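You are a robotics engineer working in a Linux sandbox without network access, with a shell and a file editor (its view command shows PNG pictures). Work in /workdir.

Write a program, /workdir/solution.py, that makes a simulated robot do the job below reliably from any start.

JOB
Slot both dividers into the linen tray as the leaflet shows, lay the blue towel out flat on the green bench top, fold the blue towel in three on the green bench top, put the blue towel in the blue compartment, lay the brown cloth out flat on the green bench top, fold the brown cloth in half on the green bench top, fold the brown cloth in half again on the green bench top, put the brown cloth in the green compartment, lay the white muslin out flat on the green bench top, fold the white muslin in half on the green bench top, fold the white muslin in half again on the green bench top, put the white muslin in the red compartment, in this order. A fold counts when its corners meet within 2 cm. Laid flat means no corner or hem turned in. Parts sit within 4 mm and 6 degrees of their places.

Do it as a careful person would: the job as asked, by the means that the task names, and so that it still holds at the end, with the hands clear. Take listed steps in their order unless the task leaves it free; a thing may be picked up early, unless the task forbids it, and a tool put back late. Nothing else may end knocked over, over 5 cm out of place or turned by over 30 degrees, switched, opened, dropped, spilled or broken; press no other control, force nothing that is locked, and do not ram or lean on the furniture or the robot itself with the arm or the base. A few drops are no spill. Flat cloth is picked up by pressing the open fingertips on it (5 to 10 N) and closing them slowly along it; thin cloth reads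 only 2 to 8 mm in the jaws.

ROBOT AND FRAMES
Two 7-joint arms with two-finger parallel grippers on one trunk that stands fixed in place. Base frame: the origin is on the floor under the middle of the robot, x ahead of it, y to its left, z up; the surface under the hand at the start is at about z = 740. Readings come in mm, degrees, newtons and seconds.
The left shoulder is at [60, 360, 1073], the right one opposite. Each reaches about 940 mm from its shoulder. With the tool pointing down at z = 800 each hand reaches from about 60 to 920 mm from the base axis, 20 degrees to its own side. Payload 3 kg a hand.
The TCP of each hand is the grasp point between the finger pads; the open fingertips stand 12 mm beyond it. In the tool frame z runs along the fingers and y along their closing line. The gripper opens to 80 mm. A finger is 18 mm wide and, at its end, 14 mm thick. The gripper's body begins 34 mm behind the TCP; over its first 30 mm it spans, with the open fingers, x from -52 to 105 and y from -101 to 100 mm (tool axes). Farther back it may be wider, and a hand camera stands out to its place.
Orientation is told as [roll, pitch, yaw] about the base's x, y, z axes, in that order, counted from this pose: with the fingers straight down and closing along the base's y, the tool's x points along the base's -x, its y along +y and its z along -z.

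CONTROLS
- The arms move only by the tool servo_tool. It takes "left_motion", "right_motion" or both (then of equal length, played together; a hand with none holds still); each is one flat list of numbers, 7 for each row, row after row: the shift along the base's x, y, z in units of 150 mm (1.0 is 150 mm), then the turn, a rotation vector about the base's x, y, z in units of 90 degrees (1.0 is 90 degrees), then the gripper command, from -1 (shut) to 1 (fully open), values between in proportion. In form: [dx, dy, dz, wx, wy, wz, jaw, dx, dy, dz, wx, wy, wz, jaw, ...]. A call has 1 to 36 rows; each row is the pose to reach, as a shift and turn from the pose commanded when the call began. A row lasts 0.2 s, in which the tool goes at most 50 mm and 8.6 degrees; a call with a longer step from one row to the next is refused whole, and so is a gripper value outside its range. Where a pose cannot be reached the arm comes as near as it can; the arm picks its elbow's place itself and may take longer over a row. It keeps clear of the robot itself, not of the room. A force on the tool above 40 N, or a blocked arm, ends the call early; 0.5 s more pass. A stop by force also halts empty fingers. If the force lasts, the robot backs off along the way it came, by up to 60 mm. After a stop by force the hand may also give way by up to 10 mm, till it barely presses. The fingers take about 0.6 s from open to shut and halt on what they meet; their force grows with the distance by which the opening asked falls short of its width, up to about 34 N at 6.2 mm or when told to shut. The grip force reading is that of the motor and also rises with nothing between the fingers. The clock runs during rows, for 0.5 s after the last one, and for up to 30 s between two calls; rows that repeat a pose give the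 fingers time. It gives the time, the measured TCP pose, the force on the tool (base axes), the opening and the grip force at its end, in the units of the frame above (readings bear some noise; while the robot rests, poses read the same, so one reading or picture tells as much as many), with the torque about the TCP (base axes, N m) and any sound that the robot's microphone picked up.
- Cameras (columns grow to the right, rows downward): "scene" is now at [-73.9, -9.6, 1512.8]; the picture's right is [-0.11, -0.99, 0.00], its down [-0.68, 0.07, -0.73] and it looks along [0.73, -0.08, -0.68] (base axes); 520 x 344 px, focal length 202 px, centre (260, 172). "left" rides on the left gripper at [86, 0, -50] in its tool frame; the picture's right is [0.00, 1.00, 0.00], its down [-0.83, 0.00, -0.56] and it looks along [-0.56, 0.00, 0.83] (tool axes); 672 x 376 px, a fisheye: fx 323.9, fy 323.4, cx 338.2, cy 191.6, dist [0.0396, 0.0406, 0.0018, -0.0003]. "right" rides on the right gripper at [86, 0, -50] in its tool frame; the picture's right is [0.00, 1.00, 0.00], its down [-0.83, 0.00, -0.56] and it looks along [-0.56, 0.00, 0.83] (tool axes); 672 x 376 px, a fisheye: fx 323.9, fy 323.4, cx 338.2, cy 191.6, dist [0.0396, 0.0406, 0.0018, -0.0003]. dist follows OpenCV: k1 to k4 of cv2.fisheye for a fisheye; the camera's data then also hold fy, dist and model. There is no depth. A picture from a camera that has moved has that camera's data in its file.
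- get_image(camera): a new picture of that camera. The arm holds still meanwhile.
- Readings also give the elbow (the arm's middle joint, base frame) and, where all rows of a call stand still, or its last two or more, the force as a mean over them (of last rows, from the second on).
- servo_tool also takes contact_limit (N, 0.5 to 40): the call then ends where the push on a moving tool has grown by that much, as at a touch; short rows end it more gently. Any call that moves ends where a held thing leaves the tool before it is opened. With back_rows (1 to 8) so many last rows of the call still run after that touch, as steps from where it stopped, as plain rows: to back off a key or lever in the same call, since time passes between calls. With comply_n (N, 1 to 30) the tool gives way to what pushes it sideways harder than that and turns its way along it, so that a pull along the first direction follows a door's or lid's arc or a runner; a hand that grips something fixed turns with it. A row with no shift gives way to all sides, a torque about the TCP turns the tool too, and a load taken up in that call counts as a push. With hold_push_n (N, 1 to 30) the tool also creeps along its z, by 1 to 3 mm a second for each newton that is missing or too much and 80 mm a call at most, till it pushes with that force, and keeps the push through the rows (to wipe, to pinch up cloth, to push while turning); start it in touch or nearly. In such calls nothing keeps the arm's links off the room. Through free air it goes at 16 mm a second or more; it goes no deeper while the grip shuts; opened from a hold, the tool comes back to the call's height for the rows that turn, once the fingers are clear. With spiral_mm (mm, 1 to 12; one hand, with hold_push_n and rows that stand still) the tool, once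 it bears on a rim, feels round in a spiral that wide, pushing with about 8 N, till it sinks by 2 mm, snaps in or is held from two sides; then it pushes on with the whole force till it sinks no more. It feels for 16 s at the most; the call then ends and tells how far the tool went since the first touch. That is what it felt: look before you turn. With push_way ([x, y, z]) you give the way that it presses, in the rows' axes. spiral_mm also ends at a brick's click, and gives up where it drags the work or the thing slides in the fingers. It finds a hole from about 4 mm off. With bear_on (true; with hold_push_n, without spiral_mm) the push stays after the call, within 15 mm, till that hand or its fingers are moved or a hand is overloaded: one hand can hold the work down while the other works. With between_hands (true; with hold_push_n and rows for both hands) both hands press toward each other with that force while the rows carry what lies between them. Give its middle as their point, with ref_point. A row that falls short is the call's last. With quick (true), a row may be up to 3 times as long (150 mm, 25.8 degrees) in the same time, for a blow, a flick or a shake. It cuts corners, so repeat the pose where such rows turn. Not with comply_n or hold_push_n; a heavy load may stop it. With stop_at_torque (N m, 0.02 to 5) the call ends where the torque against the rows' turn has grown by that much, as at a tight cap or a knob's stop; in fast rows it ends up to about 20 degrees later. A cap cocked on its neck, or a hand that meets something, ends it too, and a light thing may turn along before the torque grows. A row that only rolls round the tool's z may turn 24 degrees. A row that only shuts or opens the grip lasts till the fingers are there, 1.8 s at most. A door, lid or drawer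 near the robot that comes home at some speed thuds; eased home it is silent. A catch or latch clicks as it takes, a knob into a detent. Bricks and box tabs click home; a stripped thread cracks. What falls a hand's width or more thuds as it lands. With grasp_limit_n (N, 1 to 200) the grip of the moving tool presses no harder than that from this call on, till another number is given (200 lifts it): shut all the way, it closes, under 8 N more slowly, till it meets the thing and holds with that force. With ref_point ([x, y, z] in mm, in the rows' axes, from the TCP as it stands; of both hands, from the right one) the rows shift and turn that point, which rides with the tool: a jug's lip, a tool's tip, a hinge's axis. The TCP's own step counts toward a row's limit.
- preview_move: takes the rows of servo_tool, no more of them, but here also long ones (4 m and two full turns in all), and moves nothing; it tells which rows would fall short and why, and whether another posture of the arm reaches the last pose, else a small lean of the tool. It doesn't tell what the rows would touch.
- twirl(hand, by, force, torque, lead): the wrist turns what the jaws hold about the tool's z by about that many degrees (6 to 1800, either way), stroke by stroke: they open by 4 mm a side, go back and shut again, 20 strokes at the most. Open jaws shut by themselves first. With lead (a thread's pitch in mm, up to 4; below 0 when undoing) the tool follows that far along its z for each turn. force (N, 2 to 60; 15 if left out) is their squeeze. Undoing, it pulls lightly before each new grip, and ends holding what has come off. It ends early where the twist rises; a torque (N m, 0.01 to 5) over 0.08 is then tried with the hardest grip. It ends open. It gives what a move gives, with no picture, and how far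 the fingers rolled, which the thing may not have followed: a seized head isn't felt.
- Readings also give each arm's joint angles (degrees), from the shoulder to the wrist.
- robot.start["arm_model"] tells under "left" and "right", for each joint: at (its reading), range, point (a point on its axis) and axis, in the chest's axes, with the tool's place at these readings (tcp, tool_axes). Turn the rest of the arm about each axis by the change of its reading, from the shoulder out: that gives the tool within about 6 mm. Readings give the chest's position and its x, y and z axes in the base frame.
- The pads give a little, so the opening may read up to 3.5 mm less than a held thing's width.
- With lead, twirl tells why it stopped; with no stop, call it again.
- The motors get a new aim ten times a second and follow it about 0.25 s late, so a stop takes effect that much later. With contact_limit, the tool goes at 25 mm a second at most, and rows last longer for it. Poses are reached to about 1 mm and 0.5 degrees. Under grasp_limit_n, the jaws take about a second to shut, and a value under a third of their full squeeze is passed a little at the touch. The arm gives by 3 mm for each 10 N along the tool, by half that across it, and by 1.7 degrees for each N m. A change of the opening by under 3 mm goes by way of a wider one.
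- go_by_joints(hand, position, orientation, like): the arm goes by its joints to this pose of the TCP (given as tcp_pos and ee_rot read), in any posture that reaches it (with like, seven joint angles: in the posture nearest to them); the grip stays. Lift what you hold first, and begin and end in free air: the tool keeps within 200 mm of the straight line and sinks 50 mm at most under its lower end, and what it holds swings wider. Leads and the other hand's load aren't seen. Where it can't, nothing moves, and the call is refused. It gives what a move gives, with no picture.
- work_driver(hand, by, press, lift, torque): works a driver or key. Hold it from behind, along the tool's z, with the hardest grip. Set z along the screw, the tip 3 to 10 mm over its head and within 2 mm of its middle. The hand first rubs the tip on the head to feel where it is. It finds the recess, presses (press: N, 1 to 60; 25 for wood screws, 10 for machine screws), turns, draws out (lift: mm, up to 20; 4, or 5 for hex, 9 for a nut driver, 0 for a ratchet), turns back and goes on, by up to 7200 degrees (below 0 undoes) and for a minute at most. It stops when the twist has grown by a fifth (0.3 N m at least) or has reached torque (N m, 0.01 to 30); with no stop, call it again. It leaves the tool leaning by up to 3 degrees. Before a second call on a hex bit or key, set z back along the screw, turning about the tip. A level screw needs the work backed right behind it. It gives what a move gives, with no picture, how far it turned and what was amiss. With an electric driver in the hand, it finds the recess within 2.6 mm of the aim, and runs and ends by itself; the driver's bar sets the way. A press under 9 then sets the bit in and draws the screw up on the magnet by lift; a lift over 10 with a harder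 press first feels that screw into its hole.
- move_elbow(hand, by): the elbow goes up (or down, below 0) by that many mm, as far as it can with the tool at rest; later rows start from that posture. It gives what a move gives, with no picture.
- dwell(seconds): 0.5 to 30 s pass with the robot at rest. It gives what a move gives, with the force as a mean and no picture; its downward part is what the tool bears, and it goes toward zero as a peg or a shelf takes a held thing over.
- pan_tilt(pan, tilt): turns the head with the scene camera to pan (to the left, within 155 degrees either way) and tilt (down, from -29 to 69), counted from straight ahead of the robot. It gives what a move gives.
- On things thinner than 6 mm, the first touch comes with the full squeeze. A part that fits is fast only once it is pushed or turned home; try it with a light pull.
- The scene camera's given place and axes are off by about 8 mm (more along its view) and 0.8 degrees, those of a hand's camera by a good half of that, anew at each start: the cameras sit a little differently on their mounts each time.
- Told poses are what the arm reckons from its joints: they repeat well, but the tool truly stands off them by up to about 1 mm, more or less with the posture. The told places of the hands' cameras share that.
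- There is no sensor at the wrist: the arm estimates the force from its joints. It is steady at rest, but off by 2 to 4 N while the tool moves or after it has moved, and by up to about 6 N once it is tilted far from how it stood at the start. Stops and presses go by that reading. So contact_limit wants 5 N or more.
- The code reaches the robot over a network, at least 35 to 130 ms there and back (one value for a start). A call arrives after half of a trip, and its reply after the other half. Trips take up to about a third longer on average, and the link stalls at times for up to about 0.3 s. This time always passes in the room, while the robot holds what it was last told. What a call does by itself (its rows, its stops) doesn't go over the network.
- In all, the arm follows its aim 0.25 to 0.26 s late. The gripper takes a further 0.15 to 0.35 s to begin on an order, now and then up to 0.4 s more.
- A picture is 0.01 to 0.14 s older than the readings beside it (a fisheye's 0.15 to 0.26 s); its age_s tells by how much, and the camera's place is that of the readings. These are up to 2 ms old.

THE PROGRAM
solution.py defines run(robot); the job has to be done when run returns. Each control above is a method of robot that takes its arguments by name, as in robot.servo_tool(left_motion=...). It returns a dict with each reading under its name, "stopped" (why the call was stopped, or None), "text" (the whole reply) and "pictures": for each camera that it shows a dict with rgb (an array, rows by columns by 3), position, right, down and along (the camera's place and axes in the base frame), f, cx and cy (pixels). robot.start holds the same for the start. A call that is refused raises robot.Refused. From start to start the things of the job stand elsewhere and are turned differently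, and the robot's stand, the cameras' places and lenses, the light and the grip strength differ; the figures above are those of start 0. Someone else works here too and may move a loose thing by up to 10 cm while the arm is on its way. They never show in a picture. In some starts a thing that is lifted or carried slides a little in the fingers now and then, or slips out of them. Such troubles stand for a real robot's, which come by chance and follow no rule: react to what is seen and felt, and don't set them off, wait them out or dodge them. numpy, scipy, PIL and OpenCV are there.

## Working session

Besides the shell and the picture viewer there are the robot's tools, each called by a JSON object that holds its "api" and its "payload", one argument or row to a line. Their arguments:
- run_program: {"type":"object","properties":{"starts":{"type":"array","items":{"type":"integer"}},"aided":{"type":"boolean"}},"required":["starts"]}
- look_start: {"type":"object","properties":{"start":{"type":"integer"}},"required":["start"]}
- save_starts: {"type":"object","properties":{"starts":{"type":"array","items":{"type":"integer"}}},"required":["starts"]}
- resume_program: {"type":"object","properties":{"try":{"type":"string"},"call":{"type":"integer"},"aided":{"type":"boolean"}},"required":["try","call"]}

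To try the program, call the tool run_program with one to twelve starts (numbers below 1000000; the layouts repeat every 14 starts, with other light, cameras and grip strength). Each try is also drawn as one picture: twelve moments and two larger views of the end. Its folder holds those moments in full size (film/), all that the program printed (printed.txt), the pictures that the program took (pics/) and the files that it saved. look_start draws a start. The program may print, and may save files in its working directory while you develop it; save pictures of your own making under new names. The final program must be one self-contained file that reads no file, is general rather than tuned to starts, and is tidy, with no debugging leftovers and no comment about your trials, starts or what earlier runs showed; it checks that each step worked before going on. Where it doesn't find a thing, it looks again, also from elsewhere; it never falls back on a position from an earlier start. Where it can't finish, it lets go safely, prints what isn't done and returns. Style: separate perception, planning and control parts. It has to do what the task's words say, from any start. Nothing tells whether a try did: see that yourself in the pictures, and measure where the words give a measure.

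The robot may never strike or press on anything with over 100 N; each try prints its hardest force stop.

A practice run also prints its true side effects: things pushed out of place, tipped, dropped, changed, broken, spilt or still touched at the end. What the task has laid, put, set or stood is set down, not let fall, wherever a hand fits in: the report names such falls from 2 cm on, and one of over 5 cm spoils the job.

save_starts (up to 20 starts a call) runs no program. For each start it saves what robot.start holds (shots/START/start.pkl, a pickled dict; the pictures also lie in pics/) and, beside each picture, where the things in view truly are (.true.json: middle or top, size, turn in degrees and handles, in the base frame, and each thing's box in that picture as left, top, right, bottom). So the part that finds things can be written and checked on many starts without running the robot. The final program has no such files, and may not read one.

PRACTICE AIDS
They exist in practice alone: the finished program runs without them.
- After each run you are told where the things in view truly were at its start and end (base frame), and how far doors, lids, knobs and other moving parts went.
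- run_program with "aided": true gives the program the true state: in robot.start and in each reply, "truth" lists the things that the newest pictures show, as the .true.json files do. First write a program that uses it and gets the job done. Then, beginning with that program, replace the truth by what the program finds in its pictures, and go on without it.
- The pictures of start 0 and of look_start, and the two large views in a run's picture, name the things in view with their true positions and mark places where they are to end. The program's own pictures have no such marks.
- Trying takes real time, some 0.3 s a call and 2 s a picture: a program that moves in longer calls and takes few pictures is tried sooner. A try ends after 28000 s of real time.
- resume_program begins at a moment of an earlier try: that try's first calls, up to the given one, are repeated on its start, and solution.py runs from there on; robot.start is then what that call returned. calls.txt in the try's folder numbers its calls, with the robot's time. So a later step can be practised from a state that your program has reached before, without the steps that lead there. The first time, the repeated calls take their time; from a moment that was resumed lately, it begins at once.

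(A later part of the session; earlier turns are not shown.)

{"api": "run_program", "payload": {
  "starts": [0,1,2,3,4,5,6,7,8,9,10,11],
  "aided": true
}}

```text
start 0: the program ran to its end; ended at 173 s after 112 calls; force stops 0; side effects: none; picture: runs/015_start0/film.png
truly, at the start (base frame, mm): long divider middle [783.0, -336.0, 761.0], turned -92.0 degrees; short divider middle [917.0, -207.0, 761.0], turned 4.0 degrees; blue towel middle [682.0, -182.0, 758.0], its own corners [[754.0, -91.0, 752.0], [655.0, -137.0, 741.0], [665.0, -208.0, 794.0], [711.0, -249.0, 741.0]], 24% lying open; green bench top top [913.0, -195.0, 740.0], turned -90.0 degrees; blue compartment top [756.0, -666.0, 746.0], turned -90.0 degrees; brown cloth middle [751.0, 73.0, 757.0], its own corners [[823.0, 69.0, 741.0], [734.0, 164.0, 767.0], [641.0, 83.0, 741.0], [829.0, -28.0, 741.0]], 35% lying open; green compartment top [847.0, -483.0, 746.0], turned -90.0 degrees; white muslin middle [728.0, 319.0, 756.0], its own corners [[786.0, 326.0, 741.0], [716.0, 360.0, 741.0], [587.0, 330.0, 741.0], [787.0, 220.0, 741.0]], 38% lying open; red compartment top [664.0, -483.0, 746.0], turned -90.0 degrees; linen tray middle [756.0, -575.0, 760.0], turned -90.0 degrees; gift box left front ear middle [623.0, -359.0, 581.0], turned to -0.0 degrees (shut 90.0, open 0.0); gift box left side middle [623.0, -257.0, 581.0], turned to 0.0 degrees (shut 90.0, open 0.0)
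truly, at the end (base frame, mm): long divider middle [759.0, -578.0, 767.0], turned -90.0 degrees; short divider middle [759.0, -486.0, 767.0], turned 0.0 degrees; blue towel middle [861.0, -79.0, 749.0], its own corners [[868.0, 93.0, 765.0], [697.0, -7.0, 743.0], [869.0, -171.0, 763.0], [796.0, -214.0, 743.0]], 41% lying open; green bench top top [913.0, -195.0, 740.0], turned -90.0 degrees; blue compartment top [759.0, -669.0, 746.0], turned -90.0 degrees; brown cloth middle [907.0, 304.0, 760.0], its own corners [[921.0, 291.0, 741.0], [853.0, 269.0, 741.0], [819.0, 316.0, 741.0], [975.0, 283.0, 742.0]], 19% lying open; green compartment top [850.0, -486.0, 746.0], turned -90.0 degrees; white muslin middle [728.0, 319.0, 756.0], its own corners [[786.0, 326.0, 741.0], [716.0, 360.0, 741.0], [587.0, 330.0, 741.0], [787.0, 220.0, 741.0]], 38% lying open; red compartment top [667.0, -486.0, 746.0], turned -90.0 degrees
truly, parts that move: gift box left front ear turns from 90 (shut) to 0 (open) degrees: -0 at the start, -0 to -0 on the way, -0 at the end; gift box left side turns from 90 (shut) to 0 (open) degrees: 0 at the start, 0 to 0 on the way, 0 at the end; gift box left back ear turns from 90 (shut) to 0 (open) degrees: 0 at the start, 0 to 0 on the way, 0 at the end; gift box left lid wing turns from 90 (shut) to 0 (open) degrees: 0 at the start, 0 to 0 on the way, 0 at the end

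start 1: the program ran to its end; ended at 364 s after 189 calls; force stops 0; side effects: none; picture: runs/015_start1/film.png
truly, at the start (base frame, mm): long divider middle [767.0, -244.0, 761.0], turned -93.0 degrees; short divider middle [872.0, -72.0, 761.0], turned -10.0 degrees; blue towel middle [721.0, -78.0, 759.0], its own corners [[780.0, 25.0, 743.0], [694.0, -36.0, 741.0], [650.0, -92.0, 775.0], [830.0, -178.0, 741.0]], 29% lying open; blue compartment top [756.0, -566.0, 746.0], turned -90.0 degrees; brown cloth middle [740.0, 169.0, 757.0], its own corners [[821.0, 200.0, 741.0], [735.0, 267.0, 767.0], [635.0, 155.0, 741.0], [835.0, 87.0, 742.0]], 38% lying open; green compartment top [847.0, -383.0, 746.0], turned -90.0 degrees; white muslin middle [725.0, 428.0, 755.0], its own corners [[781.0, 446.0, 741.0], [722.0, 487.0, 752.0], [581.0, 422.0, 741.0], [795.0, 344.0, 741.0]], 37% lying open; red compartment top [664.0, -383.0, 746.0], turned -90.0 degrees; linen tray middle [756.0, -475.0, 760.0], turned -90.0 degrees; gift box left front ear middle [623.0, -259.0, 581.0], turned to -0.0 degrees (shut 90.0, open 0.0); gift box left lid wing middle [634.0, 46.0, 581.0], turned to 0.0 degrees (shut 90.0, open 0.0); gift box left side middle [623.0, -157.0, 581.0], turned to 0.0 degrees (shut 90.0, open 0.0)
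truly, at the end (base frame, mm): long divider middle [786.0, -480.0, 767.0], turned -91.0 degrees; short divider middle [788.0, -388.0, 767.0], turned -2.0 degrees; blue towel middle [705.0, -28.0, 755.0], its own corners [[581.0, 25.0, 741.0], [626.0, -75.0, 741.0], [856.0, 14.0, 745.0], [841.0, -13.0, 751.0]], 28% lying open; green bench top top [913.0, -95.0, 740.0], turned -90.0 degrees; blue compartment top [785.0, -570.0, 746.0], turned -91.0 degrees; brown cloth middle [906.0, 392.0, 762.0], its own corners [[926.0, 411.0, 741.0], [855.0, 345.0, 748.0], [827.0, 405.0, 741.0], [969.0, 347.0, 741.0]], 20% lying open; green compartment top [881.0, -390.0, 746.0], turned -91.0 degrees; white muslin middle [725.0, 428.0, 755.0], its own corners [[781.0, 446.0, 741.0], [722.0, 487.0, 752.0], [581.0, 422.0, 741.0], [795.0, 344.0, 741.0]], 37% lying open; red compartment top [698.0, -385.0, 746.0], turned -91.0 degrees
truly, parts that move: gift box left front ear turns from 90 (shut) to 0 (open) degrees: -0 at the start, -0 to -0 on the way, -0 at the end; gift box left lid wing turns from 90 (shut) to 0 (open) degrees: 0 at the start, 0 to 0 on the way, 0 at the end; gift box left side turns from 90 (shut) to 0 (open) degrees: 0 at the start, 0 to 0 on the way, 0 at the end; gift box left back ear turns from 90 (shut) to 0 (open) degrees: 0 at the start, 0 to 0 on the way, 0 at the end

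start 2: the program ran to its end; ended at 229 s after 132 calls; force stops 0; side effects: none; picture: runs/015_start2/film.png
truly, at the start (base frame, mm): long divider middle [787.0, -335.0, 761.0], turned -88.0 degrees; short divider middle [913.0, -191.0, 761.0], turned -23.0 degrees; blue towel middle [672.0, -175.0, 756.0], its own corners [[741.0, -86.0, 741.0], [646.0, -120.0, 741.0], [622.0, -197.0, 794.0], [769.0, -284.0, 741.0]], 28% lying open; green bench top top [913.0, -195.0, 740.0], turned -90.0 degrees; blue compartment top [756.0, -666.0, 746.0], turned -90.0 degrees; brown cloth middle [796.0, 91.0, 755.0], its own corners [[876.0, 143.0, 741.0], [755.0, 180.0, 768.0], [690.0, 69.0, 741.0], [893.0, -3.0, 742.0]], 38% lying open; green compartment top [847.0, -483.0, 746.0], turned -90.0 degrees; white muslin middle [714.0, 287.0, 755.0], its own corners [[792.0, 309.0, 741.0], [724.0, 347.0, 749.0], [572.0, 301.0, 741.0], [772.0, 172.0, 741.0]], 40% lying open; red compartment top [664.0, -483.0, 746.0], turned -90.0 degrees
truly, at the end (base frame, mm): long divider middle [772.0, -581.0, 767.0], turned -90.0 degrees; short divider middle [773.0, -490.0, 767.0], turned 0.0 degrees; blue towel middle [703.0, -101.0, 742.0], its own corners [[846.0, 105.0, 741.0], [559.0, 99.0, 741.0], [562.0, -310.0, 743.0], [850.0, -305.0, 741.0]], 97% lying open; green bench top top [913.0, -195.0, 740.0], turned -90.0 degrees; blue compartment top [772.0, -672.0, 746.0], turned -90.0 degrees; brown cloth middle [915.0, 287.0, 760.0], its own corners [[919.0, 349.0, 741.0], [847.0, 267.0, 744.0], [828.0, 243.0, 741.0], [895.0, 234.0, 740.0]], 19% lying open; green compartment top [864.0, -489.0, 746.0], turned -90.0 degrees; white muslin middle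 [714.0, 287.0, 755.0], its own corners [[792.0, 309.0, 741.0], [724.0, 347.0, 749.0], [572.0, 301.0, 741.0], [772.0, 172.0, 741.0]], 40% lying open; red compartment top [681.0, -489.0, 746.0], turned -90.0 degrees; gift box left lid wing middle [634.0, -54.0, 581.0], turned to 0.0 degrees (shut 90.0, open 0.0); tray leaflet middle [1125.0, -299.0, 873.0], turned -96.0 degrees; gift box left back ear middle [624.0, -155.0, 581.0], turned to 0.0 degrees (shut 90.0, open 0.0); gift box left side middle [623.0, -257.0, 581.0], turned to 0.0 degrees (shut 90.0, open 0.0)
truly, parts that move: gift box left front ear turns from 90 (shut) to 0 (open) degrees: -0 at the start, -0 to -0 on the way, -0 at the end; gift box left side turns from 90 (shut) to 0 (open) degrees: 0 at the start, 0 to 0 on the way, 0 at the end; gift box left back ear turns from 90 (shut) to 0 (open) degrees: 0 at the start, 0 to 0 on the way, 0 at the end; gift box left lid wing turns from 90 (shut) to 0 (open) degrees: 0 at the start, 0 to 0 on the way, 0 at the end
hut(list(grips))
              ~~~~~^^^^^^^^^^^^^^^^^^^^
  File "solution.py", line 1282, in press
    a.travel(goals,BENCH_Z+130)
    ~~~~~~~~^^^^^^^^^^^^^^^^^^^
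  File "solution.py", line 1054, in travel
    self.go(together(route(dict(self.pose), {**self.pose, **goals}, height)), FAST, settle=2)
    ~~~~~~~^^^^^^^^^^^^^^^^^^^^^^^^^^^^^^^^^^^^^^^^^^^^^^^^^^^^^^^^^^^^^^^^^^^^^^^^^^^^^^^^^^
  File "solution.py", line 1034, in go
    raise Setback(stopped)
<run_path>.Setback: stopped in row 10 (left hand): the arm was blocked (arm near the other arm); the commanded pose is now the measured one

start 3: the program ran to its end; ended at 334 s after 168 calls; force stops 0; side effects: none; picture: runs/015_start3/film.png
truly, at the start (base frame, mm): long divider middle [763.0, -334.0, 761.0], turned -87.0 degrees; short divider middle [890.0, -216.0, 761.0], turned 27.0 degrees; blue towel middle [686.0, -165.0, 759.0], its own corners [[763.0, -83.0, 742.0], [663.0, -123.0, 741.0], [628.0, -143.0, 768.0], [775.0, -251.0, 741.0]], 24% lying open; green bench top top [913.0, -195.0, 740.0], turned -90.0 degrees; blue compartment top [756.0, -666.0, 746.0], turned -90.0 degrees; brown cloth middle [796.0, 91.0, 755.0], its own corners [[876.0, 143.0, 741.0], [755.0, 180.0, 768.0], [690.0, 69.0, 741.0], [893.0, -3.0, 742.0]], 38% lying open; green compartment top [847.0, -483.0, 746.0], turned -90.0 degrees; white muslin middle [714.0, 287.0, 755.0], its own corners [[792.0, 309.0, 741.0], [724.0, 347.0, 749.0], [572.0, 301.0, 741.0], [772.0, 172.0, 741.0]], 40% lying open; red compartment top [664.0, -483.0, 746.0], turned -90.0 degrees; linen tray middle [756.0, -575.0, 760.0], turned -90.0 degrees
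truly, at the end (base frame, mm): long divider middle [768.0, -578.0, 767.0], turned -91.0 degrees; short divider middle [769.0, -487.0, 767.0], turned -1.0 degrees; blue towel middle [702.0, -109.0, 742.0], its own corners [[843.0, 99.0, 741.0], [561.0, 88.0, 752.0], [564.0, -321.0, 741.0], [850.0, -311.0, 741.0]], 97% lying open; green bench top top [913.0, -195.0, 740.0], turned -90.0 degrees; blue compartment top [766.0, -669.0, 746.0], turned -91.0 degrees; brown cloth middle [908.0, 282.0, 761.0], its own corners [[933.0, 347.0, 741.0], [853.0, 239.0, 747.0], [825.0, 289.0, 741.0], [927.0, 202.0, 745.0]], 16% lying open; green compartment top [860.0, -487.0, 746.0], turned -91.0 degrees; white muslin middle [714.0, 287.0, 755.0], its own corners [[792.0, 309.0, 741.0], [724.0, 347.0, 749.0], [572.0, 301.0, 741.0], [772.0, 172.0, 741.0]], 40% lying open; red compartment top [677.0, -485.0, 746.0], turned -91.0 degrees; gift box left lid wing middle [634.0, -54.0, 581.0], turned to 0.0 degrees (shut 90.0, open 0.0); gift box left back ear middle [624.0, -155.0, 581.0], turned to 0.0 degrees (shut 90.0, open 0.0); tray leaflet middle [1139.0, -297.0, 873.0], turned -79.0 degrees; gift box left side middle [623.0, -257.0, 581.0], turned to 0.0 degrees (shut 90.0, open 0.0)
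truly, parts that move: gift box left front ear turns from 90 (shut) to 0 (open) degrees: -0 at the start, -0 to -0 on the way, -0 at the end; gift box left side turns from 90 (shut) to 0 (open) degrees: 0 at the start, 0 to 0 on the way, 0 at the end; gift box left back ear turns from 90 (shut) to 0 (open) degrees: 0 at the start, 0 to 0 on the way, 0 at the end; gift box left lid wing turns from 90 (shut) to 0 (open) degrees: 0 at the start, 0 to 0 on the way, 0 at the end
hut(list(grips))
              ~~~~~^^^^^^^^^^^^^^^^^^^^
  File "solution.py", line 1282, in press
    a.travel(goals,BENCH_Z+130)
    ~~~~~~~~^^^^^^^^^^^^^^^^^^^
  File "solution.py", line 1054, in travel
    self.go(together(route(dict(self.pose), {**self.pose, **goals}, height)), FAST, settle=2)
    ~~~~~~~^^^^^^^^^^^^^^^^^^^^^^^^^^^^^^^^^^^^^^^^^^^^^^^^^^^^^^^^^^^^^^^^^^^^^^^^^^^^^^^^^^
  File "solution.py", line 1034, in go
    raise Setback(stopped)
<run_path>.Setback: stopped in row 11 (left hand): the arm was blocked (arm near the other arm); the commanded pose is now the measured one

start 4: the program ran to its end; ended at 49 s after 58 calls; force stops 0; side effects: none; picture: runs/015_start4/film.png
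truly, at the start (base frame, mm): long divider middle [781.0, -344.0, 761.0], turned -96.0 degrees; short divider middle [909.0, -158.0, 761.0], turned 16.0 degrees; blue towel middle [677.0, -174.0, 758.0], its own corners [[745.0, -74.0, 741.0], [649.0, -130.0, 741.0], [614.0, -191.0, 782.0], [779.0, -253.0, 741.0]], 27% lying open; green bench top top [913.0, -195.0, 740.0], turned -90.0 degrees; blue compartment top [756.0, -666.0, 746.0], turned -90.0 degrees; brown cloth middle [820.0, 72.0, 756.0], its own corners [[867.0, 102.0, 741.0], [813.0, 166.0, 772.0], [714.0, 77.0, 741.0], [894.0, -38.0, 742.0]], 35% lying open; green compartment top [847.0, -483.0, 746.0], turned -90.0 degrees; white muslin middle [707.0, 315.0, 755.0], its own corners [[767.0, 330.0, 741.0], [709.0, 364.0, 742.0], [562.0, 316.0, 741.0], [773.0, 213.0, 741.0]], 40% lying open; red compartment top [664.0, -483.0, 746.0], turned -90.0 degrees; linen tray middle [756.0, -575.0, 760.0], turned -90.0 degrees
truly, at the end (base frame, mm): long divider middle [781.0, -344.0, 761.0], turned -96.0 degrees; short divider middle [909.0, -158.0, 761.0], turned 16.0 degrees; blue towel middle [767.0, -655.0, 769.0], its own corners [[823.0, -667.0, 747.0], [761.0, -704.0, 753.0], [710.0, -662.0, 747.0], [851.0, -700.0, 747.0]], 16% lying open; green bench top top [913.0, -195.0, 740.0], turned -90.0 degrees; blue compartment top [756.0, -666.0, 746.0], turned -90.0 degrees; brown cloth middle [820.0, 72.0, 756.0], its own corners [[867.0, 102.0, 741.0], [813.0, 166.0, 772.0], [714.0, 77.0, 741.0], [894.0, -38.0, 742.0]], 35% lying open; green compartment top [847.0, -483.0, 746.0], turned -90.0 degrees; white muslin middle [707.0, 315.0, 755.0], its own corners [[767.0, 330.0, 741.0], [709.0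, 364.0, 742.0], [562.0, 316.0, 741.0], [773.0, 213.0, 741.0]], 40% lying open; red compartment top [664.0, -483.0, 746.0], turned -90.0 degrees
truly, parts that move: gift box left front ear turns from 90 (shut) to 0 (open) degrees: -0 at the start, -0 to -0 on the way, -0 at the end; gift box left side turns from 90 (shut) to 0 (open) degrees: 0 at the start, 0 to 0 on the way, 0 at the end; gift box left back ear turns from 90 (shut) to 0 (open) degrees: 0 at the start, 0 to 0 on the way, 0 at the end; gift box left lid wing turns from 90 (shut) to 0 (open) degrees: 0 at the start, 0 to 0 on the way, 0 at the end

start 5: the program ran to its end; ended at 203 s after 127 calls; force stops 0; side effects: none; picture: runs/015_start5/film.png
truly, at the start (base frame, mm): long divider middle [745.0, -336.0, 761.0], turned -88.0 degrees; short divider middle [897.0, -150.0, 761.0], turned -10.0 degrees; blue towel middle [713.0, -184.0, 758.0], its own corners [[783.0, -79.0, 741.0], [674.0, -122.0, 741.0], [659.0, -182.0, 783.0], [770.0, -229.0, 741.0]], 26% lying open; green bench top top [913.0, -195.0, 740.0], turned -90.0 degrees; blue compartment top [756.0, -666.0, 746.0], turned -90.0 degrees; brown cloth middle [768.0, 59.0, 756.0], its own corners [[838.0, 99.0, 741.0], [757.0, 159.0, 766.0], [649.0, 34.0, 741.0], [869.0, -18.0, 742.0]], 36% lying open; green compartment top [847.0, -483.0, 746.0], turned -90.0 degrees; white muslin middle [714.0, 287.0, 755.0], its own corners [[792.0, 309.0, 741.0], [724.0, 347.0, 749.0], [572.0, 301.0, 741.0], [772.0, 172.0, 741.0]], 40% lying open; red compartment top [664.0, -483.0, 746.0], turned -90.0 degrees
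truly, at the end (base frame, mm): long divider middle [745.0, -336.0, 761.0], turned -88.0 degrees; short divider middle [918.0, -154.0, 745.0], turned 172.0 degrees; blue towel middle [766.0, -662.0, 766.0], its own corners [[830.0, -632.0, 747.0], [728.0, -596.0, 747.0], [644.0, -652.0, 747.0], [826.0, -746.0, 752.0]], 18% lying open; green bench top top [913.0, -195.0, 740.0], turned -90.0 degrees; blue compartment top [756.0, -666.0, 746.0], turned -90.0 degrees; brown cloth middle [693.0, -143.0, 742.0], its own corners [[818.0, -15.0, 758.0], [570.0, -9.0, 741.0], [563.0, -282.0, 741.0], [820.0, -272.0, 752.0]], 97% lying open; green compartment top [847.0, -483.0, 746.0], turned -90.0 degrees; white muslin middle [714.0, 287.0, 755.0], its own corners [[792.0, 309.0, 741.0], [724.0, 347.0, 749.0], [572.0, 301.0, 741.0], [772.0, 172.0, 741.0]], 40% lying open; red compartment top [664.0, -483.0, 746.0], turned -90.0 degrees; gift box left back ear middle [624.0, -155.0, 581.0], turned to 0.0 degrees (shut 90.0, open 0.0); gift box left lid wing middle [634.0, -54.0, 581.0], turned to 0.0 degrees (shut 90.0, open 0.0); gift box left side middle [623.0, -257.0, 581.0], turned to 0.0 degrees (shut 90.0, open 0.0); tray leaflet middle [1124.0, -280.0, 873.0], turned -76.0 degrees; gift box left front ear middle [623.0, -359.0, 581.0], turned to -0.0 degrees (shut 90.0, open 0.0); linen tray middle [756.0, -575.0, 760.0], turned -90.0 degrees
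truly, parts that move: gift box left front ear turns from 90 (shut) to 0 (open) degrees: -0 at the start, -0 to -0 on the way, -0 at the end; gift box left side turns from 90 (shut) to 0 (open) degrees: 0 at the start, 0 to 0 on the way, 0 at the end; gift box left back ear turns from 90 (shut) to 0 (open) degrees: 0 at the start, 0 to 0 on the way, 0 at the end; gift box left lid wing turns from 90 (shut) to 0 (open) degrees: 0 at the start, 0 to 0 on the way, 0 at the end
ion.py", line 1287, in pinch
    a=p.arms; press(p,grips,push,above); a.shut(list(grips))
              ~~~~~^^^^^^^^^^^^^^^^^^^^
  File "solution.py", line 1282, in press
    a.travel(goals,BENCH_Z+130)
    ~~~~~~~~^^^^^^^^^^^^^^^^^^^
  File "solution.py", line 1054, in travel
    self.go(together(route(dict(self.pose), {**self.pose, **goals}, height)), FAST, settle=2)
    ~~~~~~~^^^^^^^^^^^^^^^^^^^^^^^^^^^^^^^^^^^^^^^^^^^^^^^^^^^^^^^^^^^^^^^^^^^^^^^^^^^^^^^^^^
  File "solution.py", line 1037, in go
    raise Setback(f"the {hand} hand fell short")
<run_path>.Setback: the left hand fell short

start 6: the program ran to its end; ended at 314 s after 206 calls; force stops 0; side effects: none; picture: runs/015_start6/film.png
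truly, at the start (base frame, mm): long divider middle [764.0, -382.0, 761.0], turned -92.0 degrees; short divider middle [856.0, -245.0, 761.0], turned 2.0 degrees; blue towel middle [674.0, -221.0, 760.0], its own corners [[748.0, -128.0, 741.0], [649.0, -179.0, 741.0], [621.0, -246.0, 788.0], [773.0, -281.0, 741.0]], 25% lying open; green bench top top [913.0, -245.0, 740.0], turned -90.0 degrees; blue compartment top [756.0, -716.0, 746.0], turned -90.0 degrees; brown cloth middle [731.0, 2.0, 755.0], its own corners [[795.0, 43.0, 741.0], [662.0, 82.0, 762.0], [634.0, 1.0, 741.0], [830.0, -86.0, 741.0]], 36% lying open; green compartment top [847.0, -533.0, 746.0], turned -90.0 degrees; white muslin middle [729.0, 286.0, 755.0], its own corners [[780.0, 300.0, 741.0], [715.0, 338.0, 741.0], [590.0, 276.0, 741.0], [794.0, 214.0, 741.0]], 31% lying open; red compartment top [664.0, -533.0, 746.0], turned -90.0 degrees
truly, at the end (base frame, mm): long divider middle [764.0, -382.0, 761.0], turned -92.0 degrees; short divider middle [881.0, -244.0, 745.0], turned -173.0 degrees; blue towel middle [782.0, -725.0, 775.0], its own corners [[815.0, -765.0, 747.0], [737.0, -737.0, 747.0], [640.0, -728.0, 762.0], [834.0, -786.0, 754.0]], 15% lying open; green bench top top [913.0, -245.0, 740.0], turned -90.0 degrees; blue compartment top [756.0, -716.0, 746.0], turned -90.0 degrees; brown cloth middle [693.0, -70.0, 741.0], its own corners [[832.0, 64.0, 741.0], [567.0, 65.0, 741.0], [554.0, -201.0, 741.0], [823.0, -204.0, 741.0]], 98% lying open; green compartment top [847.0, -533.0, 746.0], turned -90.0 degrees; white muslin middle [729.0, 286.0, 755.0], its own corners [[780.0, 300.0, 741.0], [715.0, 338.0, 741.0], [590.0, 276.0, 741.0], [794.0, 214.0, 741.0]],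 31% lying open; red compartment top [664.0, -533.0, 746.0], turned -90.0 degrees; gift box left lid wing middle [634.0, -104.0, 581.0], turned to 0.0 degrees (shut 90.0, open 0.0); gift box left back ear middle [624.0, -205.0, 581.0], turned to 0.0 degrees (shut 90.0, open 0.0); tray leaflet middle [1101.0, -362.0, 873.0], turned -102.0 degrees; gift box left side middle [623.0, -307.0, 581.0], turned to 0.0 degrees (shut 90.0, open 0.0)
truly, parts that move: gift box left front ear turns from 90 (shut) to 0 (open) degrees: -0 at the start, -0 to -0 on the way, -0 at the end; gift box left side turns from 90 (shut) to 0 (open) degrees: 0 at the start, 0 to 0 on the way, 0 at the end; gift box left back ear turns from 90 (shut) to 0 (open) degrees: 0 at the start, 0 to 0 on the way, 0 at the end; gift box left lid wing turns from 90 (shut) to 0 (open) degrees: 0 at the start, 0 to 0 on the way, 0 at the end
hut(list(grips))
              ~~~~~^^^^^^^^^^^^^^^^^^^^
  File "solution.py", line 1282, in press
    a.travel(goals,BENCH_Z+130)
    ~~~~~~~~^^^^^^^^^^^^^^^^^^^
  File "solution.py", line 1054, in travel
    self.go(together(route(dict(self.pose), {**self.pose, **goals}, height)), FAST, settle=2)
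    ~~~~~~~^^^^^^^^^^^^^^^^^^^^^^^^^^^^^^^^^^^^^^^^^^^^^^^^^^^^^^^^^^^^^^^^^^^^^^^^^^^^^^^^^^
  File "solution.py", line 1034, in go
    raise Setback(stopped)
<run_path>.Setback: stopped in row 11 (left hand): the arm was blocked (arm near the other arm); the commanded pose is now the measured one

start 7: the program ran to its end; ended at 46 s after 52 calls; force stops 0; side effects: none; picture: runs/015_start7/film.png
truly, at the start (base frame, mm): long divider middle [721.0, -338.0, 761.0], turned -92.0 degrees; short divider middle [899.0, -173.0, 761.0], turned 18.0 degrees; blue towel middle [694.0, -177.0, 758.0], its own corners [[747.0, -75.0, 741.0], [673.0, -130.0, 741.0], [632.0, -197.0, 789.0], [798.0, -273.0, 741.0]], 28% lying open; green bench top top [913.0, -195.0, 740.0], turned -90.0 degrees; blue compartment top [756.0, -666.0, 746.0], turned -90.0 degrees; brown cloth middle [807.0, 51.0, 755.0], its own corners [[875.0, 88.0, 741.0], [774.0, 151.0, 767.0], [690.0, 49.0, 741.0], [888.0, -59.0, 742.0]], 38% lying open; green compartment top [847.0, -483.0, 746.0], turned -90.0 degrees; white muslin middle [721.0, 315.0, 758.0], its own corners [[797.0, 335.0, 741.0], [732.0, 373.0, 747.0], [614.0, 317.0, 741.0], [781.0, 210.0, 741.0]], 31% lying open; red compartment top [664.0, -483.0, 746.0], turned -90.0 degrees
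truly, at the end (base frame, mm): long divider middle [721.0, -338.0, 761.0], turned -92.0 degrees; short divider middle [899.0, -173.0, 761.0], turned 18.0 degrees; blue towel middle [774.0, -657.0, 771.0], its own corners [[829.0, -671.0, 747.0], [763.0, -706.0, 747.0], [659.0, -610.0, 747.0], [843.0, -717.0, 747.0]], 18% lying open; green bench top top [913.0, -195.0, 740.0], turned -90.0 degrees; blue compartment top [756.0, -666.0, 746.0], turned -90.0 degrees; brown cloth middle [807.0, 51.0, 755.0], its own corners [[875.0, 88.0, 741.0], [774.0, 151.0, 767.0], [690.0, 49.0, 741.0], [888.0, -59.0, 742.0]], 38% lying open; green compartment top [847.0, -483.0, 746.0], turned -90.0 degrees; white muslin middle [721.0, 315.0, 758.0], its own corners [[797.0, 335.0, 741.0], [732.0, 373.0, 747.0], [614.0, 317.0, 741.0], [781.0, 210.0, 741.0]], 31% lying open; red compartment top [664.0, -483.0, 746.0], turned -90.0 degrees
truly, parts that move: gift box left front ear turns from 90 (shut) to 0 (open) degrees: -0 at the start, -0 to -0 on the way, -0 at the end; gift box left side turns from 90 (shut) to 0 (open) degrees: 0 at the start, 0 to 0 on the way, 0 at the end; gift box left back ear turns from 90 (shut) to 0 (open) degrees: 0 at the start, 0 to 0 on the way, 0 at the end; gift box left lid wing turns from 90 (shut) to 0 (open) degrees: 0 at the start, 0 to 0 on the way, 0 at the end

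start 8: the program ran to its end; ended at 154 s after 94 calls; force stops 0; side effects: none; picture: runs/015_start8/film.png
truly, at the start (base frame, mm): long divider middle [761.0, -332.0, 761.0], turned -88.0 degrees; short divider middle [917.0, -175.0, 761.0], turned 28.0 degrees; blue towel middle [694.0, -177.0, 758.0], its own corners [[747.0, -75.0, 741.0], [673.0, -130.0, 741.0], [632.0, -197.0, 789.0], [798.0, -273.0, 741.0]], 28% lying open; green bench top top [913.0, -195.0, 740.0], turned -90.0 degrees; blue compartment top [756.0, -666.0, 746.0], turned -90.0 degrees; brown cloth middle [776.0, 62.0, 757.0], its own corners [[840.0, 96.0, 741.0], [747.0, 164.0, 768.0], [677.0, 61.0, 745.0], [831.0, -22.0, 741.0]], 34% lying open; green compartment top [847.0, -483.0, 746.0], turned -90.0 degrees; white muslin middle [748.0, 314.0, 758.0], its own corners [[812.0, 323.0, 741.0], [754.0, 369.0, 742.0], [640.0, 316.0, 742.0], [814.0, 223.0, 741.0]], 30% lying open; red compartment top [664.0, -483.0, 746.0], turned -90.0 degrees
truly, at the end (base frame, mm): long divider middle [761.0, -332.0, 761.0], turned -88.0 degrees; short divider middle [917.0, -174.0, 761.0], turned 27.0 degrees; blue towel middle [780.0, -663.0, 773.0], its own corners [[842.0, -710.0, 747.0], [772.0, -698.0, 747.0], [659.0, -700.0, 791.0], [841.0, -710.0, 754.0]], 17% lying open; green bench top top [913.0, -195.0, 740.0], turned -90.0 degrees; blue compartment top [756.0, -666.0, 746.0], turned -90.0 degrees; brown cloth middle [841.0, -113.0, 753.0], its own corners [[782.0, -38.0, 741.0], [795.0, -26.0, 763.0], [893.0, -139.0, 756.0], [875.0, -180.0, 749.0]], 22% lying open; green compartment top [847.0, -483.0, 746.0], turned -90.0 degrees; white muslin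 middle [748.0, 314.0, 758.0], its own corners [[812.0, 323.0, 741.0], [754.0, 369.0, 742.0], [640.0, 316.0, 742.0], [814.0, 223.0, 741.0]], 30% lying open; red compartment top [664.0, -483.0, 746.0], turned -90.0 degrees
truly, parts that move: gift box left front ear turns from 90 (shut) to 0 (open) degrees: -0 at the start, -0 to -0 on the way, -0 at the end; gift box left side turns from 90 (shut) to 0 (open) degrees: 0 at the start, 0 to 0 on the way, 0 at the end; gift box left back ear turns from 90 (shut) to 0 (open) degrees: 0 at the start, 0 to 0 on the way, 0 at the end; gift box left lid wing turns from 90 (shut) to 0 (open) degrees: 0 at the start, 0 to 0 on the way, 0 at the end

start 9: the program ran to its end; ended at 351 s after 231 calls; force stops 0; side effects: press cloth on the floor; picture: runs/015_start9/film.png
truly, at the start (base frame, mm): long divider middle [749.0, -235.0, 761.0], turned -92.0 degrees; short divider middle [856.0, -101.0, 761.0], turned -23.0 degrees; blue towel middle [726.0, -78.0, 758.0], its own corners [[799.0, 28.0, 749.0], [699.0, -31.0, 741.0], [679.0, -116.0, 788.0], [784.0, -156.0, 741.0]], 29% lying open; green bench top top [913.0, -95.0, 740.0], turned -90.0 degrees; blue compartment top [756.0, -566.0, 746.0], turned -90.0 degrees; brown cloth middle [770.0, 180.0, 758.0], its own corners [[854.0, 245.0, 745.0], [758.0, 256.0, 773.0], [723.0, 196.0, 741.0], [852.0, 79.0, 741.0]], 31% lying open; green compartment top [847.0, -383.0, 746.0], turned -90.0 degrees; white muslin middle [719.0, 424.0, 755.0], its own corners [[772.0, 436.0, 741.0], [704.0, 466.0, 752.0], [572.0, 409.0, 744.0], [797.0, 357.0, 741.0]], 37% lying open; red compartment top [664.0, -383.0, 746.0], turned -90.0 degrees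; linen tray middle [756.0, -475.0, 760.0], turned -90.0 degrees
truly, at the end (base frame, mm): long divider middle [749.0, -235.0, 761.0], turned -92.0 degrees; short divider middle [891.0, -112.0, 745.0], turned -9.0 degrees; blue towel middle [773.0, -555.0, 771.0], its own corners [[829.0, -536.0, 747.0], [822.0, -611.0, 747.0], [673.0, -529.0, 747.0], [782.0, -620.0, 747.0]], 18% lying open; green bench top top [913.0, -95.0, 740.0], turned -90.0 degrees; blue compartment top [756.0, -566.0, 746.0], turned -90.0 degrees; brown cloth middle [593.0, 9.0, 10.0], its own corners [[591.0, 40.0, 1.0], [518.0, -4.0, 1.0], [686.0, -42.0, 1.0], [679.0, 65.0, 2.0]], 27% lying open; green compartment top [847.0, -383.0, 746.0], turned -90.0 degrees; white muslin middle [719.0, 424.0, 755.0], its own corners [[772.0, 436.0, 741.0], [704.0, 466.0, 752.0], [572.0, 409.0, 744.0], [797.0, 357.0, 741.0]], 37% lying open; red compartment top [664.0, -383.0, 746.0], turned -90.0 degrees; linen tray middle [756.0, -475.0, 760.0], turned -90.0 degrees; gift box left front ear middle [623.0, -259.0, 581.0], turned to -0.0 degrees (shut 90.0, open 0.0); tray leaflet middle [1118.0, -206.0, 873.0], turned -87.0 degrees; gift box left side middle [623.0, -157.0, 581.0], turned to 0.0 degrees (shut 90.0, open 0.0)
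truly, parts that move: gift box left front ear turns from 90 (shut) to 0 (open) degrees: -0 at the start, -0 to -0 on the way, -0 at the end; gift box left side turns from 90 (shut) to 0 (open) degrees: 0 at the start, 0 to 0 on the way, 0 at the end; gift box left back ear turns from 90 (shut) to 0 (open) degrees: 0 at the start, 0 to 0 on the way, 0 at the end; gift box left lid wing turns from 90 (shut) to 0 (open) degrees: 0 at the start, 0 to 0 on the way, 0 at the end; gift box lid flap turns from 90 (shut) to 0 (open) degrees: 0 at the start, 0 to 0 on the way, 0 at the end; gift box lid turns from 90 (shut) to 0 (open) degrees: 0 at the start, 0 to 0 on the way, 0 at the end; gift box back wall turns from 90 (shut) to 0 (open) degrees: -0 at the start, -0 to -0 on the way, -0 at the end; gift box front wall turns from 90 (shut) to 0 (open) degrees: -0 at the start, -0 to -0 on the way, -0 at the end

start 10: the program ran to its end; ended at 183 s after 115 calls; force stops 0; side effects: none; picture: runs/015_start10/film.png
truly, at the start (base frame, mm): long divider middle [739.0, -344.0, 761.0], turned -87.0 degrees; short divider middle [907.0, -209.0, 761.0], turned 9.0 degrees; blue towel middle [645.0, -164.0, 758.0], its own corners [[707.0, -63.0, 742.0], [617.0, -109.0, 741.0], [588.0, -194.0, 785.0], [688.0, -234.0, 741.0]], 26% lying open; green bench top top [913.0, -195.0, 740.0], turned -90.0 degrees; blue compartment top [756.0, -666.0, 746.0], turned -90.0 degrees; brown cloth middle [732.0, 77.0, 756.0], its own corners [[802.0, 107.0, 741.0], [715.0, 141.0, 772.0], [626.0, 65.0, 741.0], [825.0, -15.0, 742.0]], 34% lying open; green compartment top [847.0, -483.0, 746.0], turned -90.0 degrees; white muslin middle [708.0, 318.0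, 756.0], its own corners [[767.0, 334.0, 741.0], [712.0, 359.0, 741.0], [592.0, 333.0, 742.0], [772.0, 222.0, 741.0]], 33% lying open; red compartment top [664.0, -483.0, 746.0], turned -90.0 degrees
truly, at the end (base frame, mm): long divider middle [739.0, -344.0, 761.0], turned -87.0 degrees; short divider middle [907.0, -209.0, 761.0], turned 9.0 degrees; blue towel middle [774.0, -663.0, 775.0], its own corners [[828.0, -664.0, 747.0], [785.0, -711.0, 747.0], [702.0, -696.0, 765.0], [785.0, -718.0, 747.0]], 15% lying open; green bench top top [913.0, -195.0, 740.0], turned -90.0 degrees; blue compartment top [756.0, -666.0, 746.0], turned -90.0 degrees; brown cloth middle [694.0, -110.0, 742.0], its own corners [[568.0, 22.0, 750.0], [827.0, 21.0, 747.0], [821.0, -247.0, 745.0], [560.0, -243.0, 741.0]], 96% lying open; green compartment top [847.0, -483.0, 746.0], turned -90.0 degrees; white muslin middle [708.0, 318.0, 756.0], its own corners [[767.0, 334.0, 741.0], [712.0, 359.0, 741.0], [592.0, 333.0, 742.0], [772.0, 222.0, 741.0]], 33% lying open; red compartment top [664.0, -483.0, 746.0], turned -90.0 degrees; gift box left lid wing middle [634.0, -54.0, 581.0], turned to 0.0 degrees (shut 90.0, open 0.0); gift box left back ear middle [624.0, -155.0, 581.0], turned to 0.0 degrees (shut 90.0, open 0.0); gift box left side middle [623.0, -257.0, 581.0], turned to 0.0 degrees (shut 90.0, open 0.0); tray leaflet middle [1124.0, -334.0, 873.0], turned -84.0 degrees
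truly, parts that move: gift box left front ear turns from 90 (shut) to 0 (open) degrees: -0 at the start, -0 to -0 on the way, -0 at the end; gift box left side turns from 90 (shut) to 0 (open) degrees: 0 at the start, 0 to 0 on the way, 0 at the end; gift box left back ear turns from 90 (shut) to 0 (open) degrees: 0 at the start, 0 to 0 on the way, 0 at the end; gift box left lid wing turns from 90 (shut) to 0 (open) degrees: 0 at the start, 0 to 0 on the way, 0 at the end
~~^^^^^^^^^^^^^^^^^^^^^^^^^^^^^^^^^^^^^^^^^^^^^^^^^^^^^^^^^^^^^^^^^^^^^^^^^^^^^^^^^^
  File "solution.py", line 1032, in go
    stopped = self.follow(paths, pace, settle)
  File "solution.py", line 1024, in follow
    reply = self.robot.servo_tool(**motions, **options)
  File "solution.py", line 1248, in g
    try: r = f(**k)
             ~^^^^^
           ~~~~~~~~~~~~^^
Refused: row 1 steps farther than a row can; nothing moved

start 11: the program ran to its end; ended at 294 s after 187 calls; force stops 0; side effects: none; picture: runs/015_start11/film.png
truly, at the start (base frame, mm): long divider middle [726.0, -336.0, 761.0], turned -88.0 degrees; short divider middle [876.0, -176.0, 761.0], turned 29.0 degrees; blue towel middle [744.0, -174.0, 757.0], its own corners [[817.0, -67.0, 741.0], [725.0, -119.0, 741.0], [573.0, -269.0, 741.0], [795.0, -251.0, 742.0]], 34% lying open; green bench top top [913.0, -195.0, 740.0], turned -90.0 degrees; blue compartment top [756.0, -666.0, 746.0], turned -90.0 degrees; brown cloth middle [764.0, 56.0, 755.0], its own corners [[844.0, 109.0, 741.0], [736.0, 132.0, 775.0], [661.0, 43.0, 746.0], [866.0, -31.0, 742.0]], 39% lying open; green compartment top [847.0, -483.0, 746.0], turned -90.0 degrees; white muslin middle [692.0, 319.0, 755.0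], its own corners [[760.0, 345.0, 741.0], [692.0, 378.0, 749.0], [543.0, 315.0, 742.0], [753.0, 225.0, 741.0]], 39% lying open; red compartment top [664.0, -483.0, 746.0], turned -90.0 degrees; linen tray middle [756.0, -575.0, 760.0], turned -90.0 degrees; gift box left front ear middle [623.0, -359.0, 581.0], turned to -0.0 degrees (shut 90.0, open 0.0); gift box left side middle [623.0, -257.0, 581.0], turned to 0.0 degrees (shut 90.0, open 0.0)
truly, at the end (base frame, mm): long divider middle [726.0, -336.0, 761.0], turned -88.0 degrees; short divider middle [909.0, -169.0, 745.0], turned -170.0 degrees; blue towel middle [760.0, -659.0, 771.0], its own corners [[805.0, -662.0, 747.0], [708.0, -659.0, 747.0], [663.0, -694.0, 748.0], [788.0, -707.0, 748.0]], 16% lying open; green bench top top [913.0, -195.0, 740.0], turned -90.0 degrees; blue compartment top [756.0, -666.0, 746.0], turned -90.0 degrees; brown cloth middle [693.0, -79.0, 742.0], its own corners [[562.0, 53.0, 749.0], [571.0, -207.0, 741.0], [828.0, -218.0, 745.0], [824.0, 50.0, 750.0]], 95% lying open; green compartment top [847.0, -483.0, 746.0], turned -90.0 degrees; white muslin middle [692.0, 319.0, 755.0], its own corners [[760.0, 345.0, 741.0], [692.0, 378.0, 749.0], [543.0, 315.0, 742.0], [753.0, 225.0, 741.0]], 39% lying open; red compartment top [664.0, -483.0, 746.0], turned -90.0 degrees; gift box left lid wing middle [634.0, -54.0, 581.0], turned to 0.0 degrees (shut 90.0, open 0.0); gift box left back ear middle [624.0, -155.0, 581.0], turned to 0.0 degrees (shut 90.0, open 0.0); tray leaflet middle [1121.0, -317.0, 873.0], turned -88.0 degrees; gift box left side middle [623.0, -257.0, 581.0], turned to 0.0 degrees (shut 90.0, open 0.0)
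truly, parts that move: gift box left front ear turns from 90 (shut) to 0 (open) degrees: -0 at the start, -0 to -0 on the way, -0 at the end; gift box left side turns from 90 (shut) to 0 (open) degrees: 0 at the start, 0 to 0 on the way, 0 at the end; gift box left back ear turns from 90 (shut) to 0 (open) degrees: 0 at the start, 0 to 0 on the way, 0 at the end; gift box left lid wing turns from 90 (shut) to 0 (open) degrees: 0 at the start, 0 to 0 on the way, 0 at the end
~~^^^^^^^^^^^^^^^^^^^^^^^^^^^^^^^^^^^^^^^^^^^^^^^^^^^^^^^^^^^^^^^^^^^^^^^^^^^^^^^^^^
  File "solution.py", line 1032, in go
    stopped = self.follow(paths, pace, settle)
  File "solution.py", line 1024, in follow
    reply = self.robot.servo_tool(**motions, **options)
  File "solution.py", line 1248, in g
    try: r = f(**k)
             ~^^^^^
           ~~~~~~~~~~~~^^
Refused: row 1 steps farther than a row can; nothing moved
```

```bash
cd /workdir; cat dev/lg.sh; dev/lg.sh 015 200 | grep -v 'survey\|rough\|tray Frame' | cut -c1-210 | head -330
```

```text
#!/bin/bash
# lg.sh rundir [width] : log lines without call lines
grep -v '^ ' $1/log.txt | sed -e 's/Frame(origin=array(//g; s/np.float64//g; s/array//g; s/\(\.[0-9][0-9]\)[0-9]*/\1/g' | cut -c1-${2:-170}grep: 015/log.txt: No such file or directory
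```

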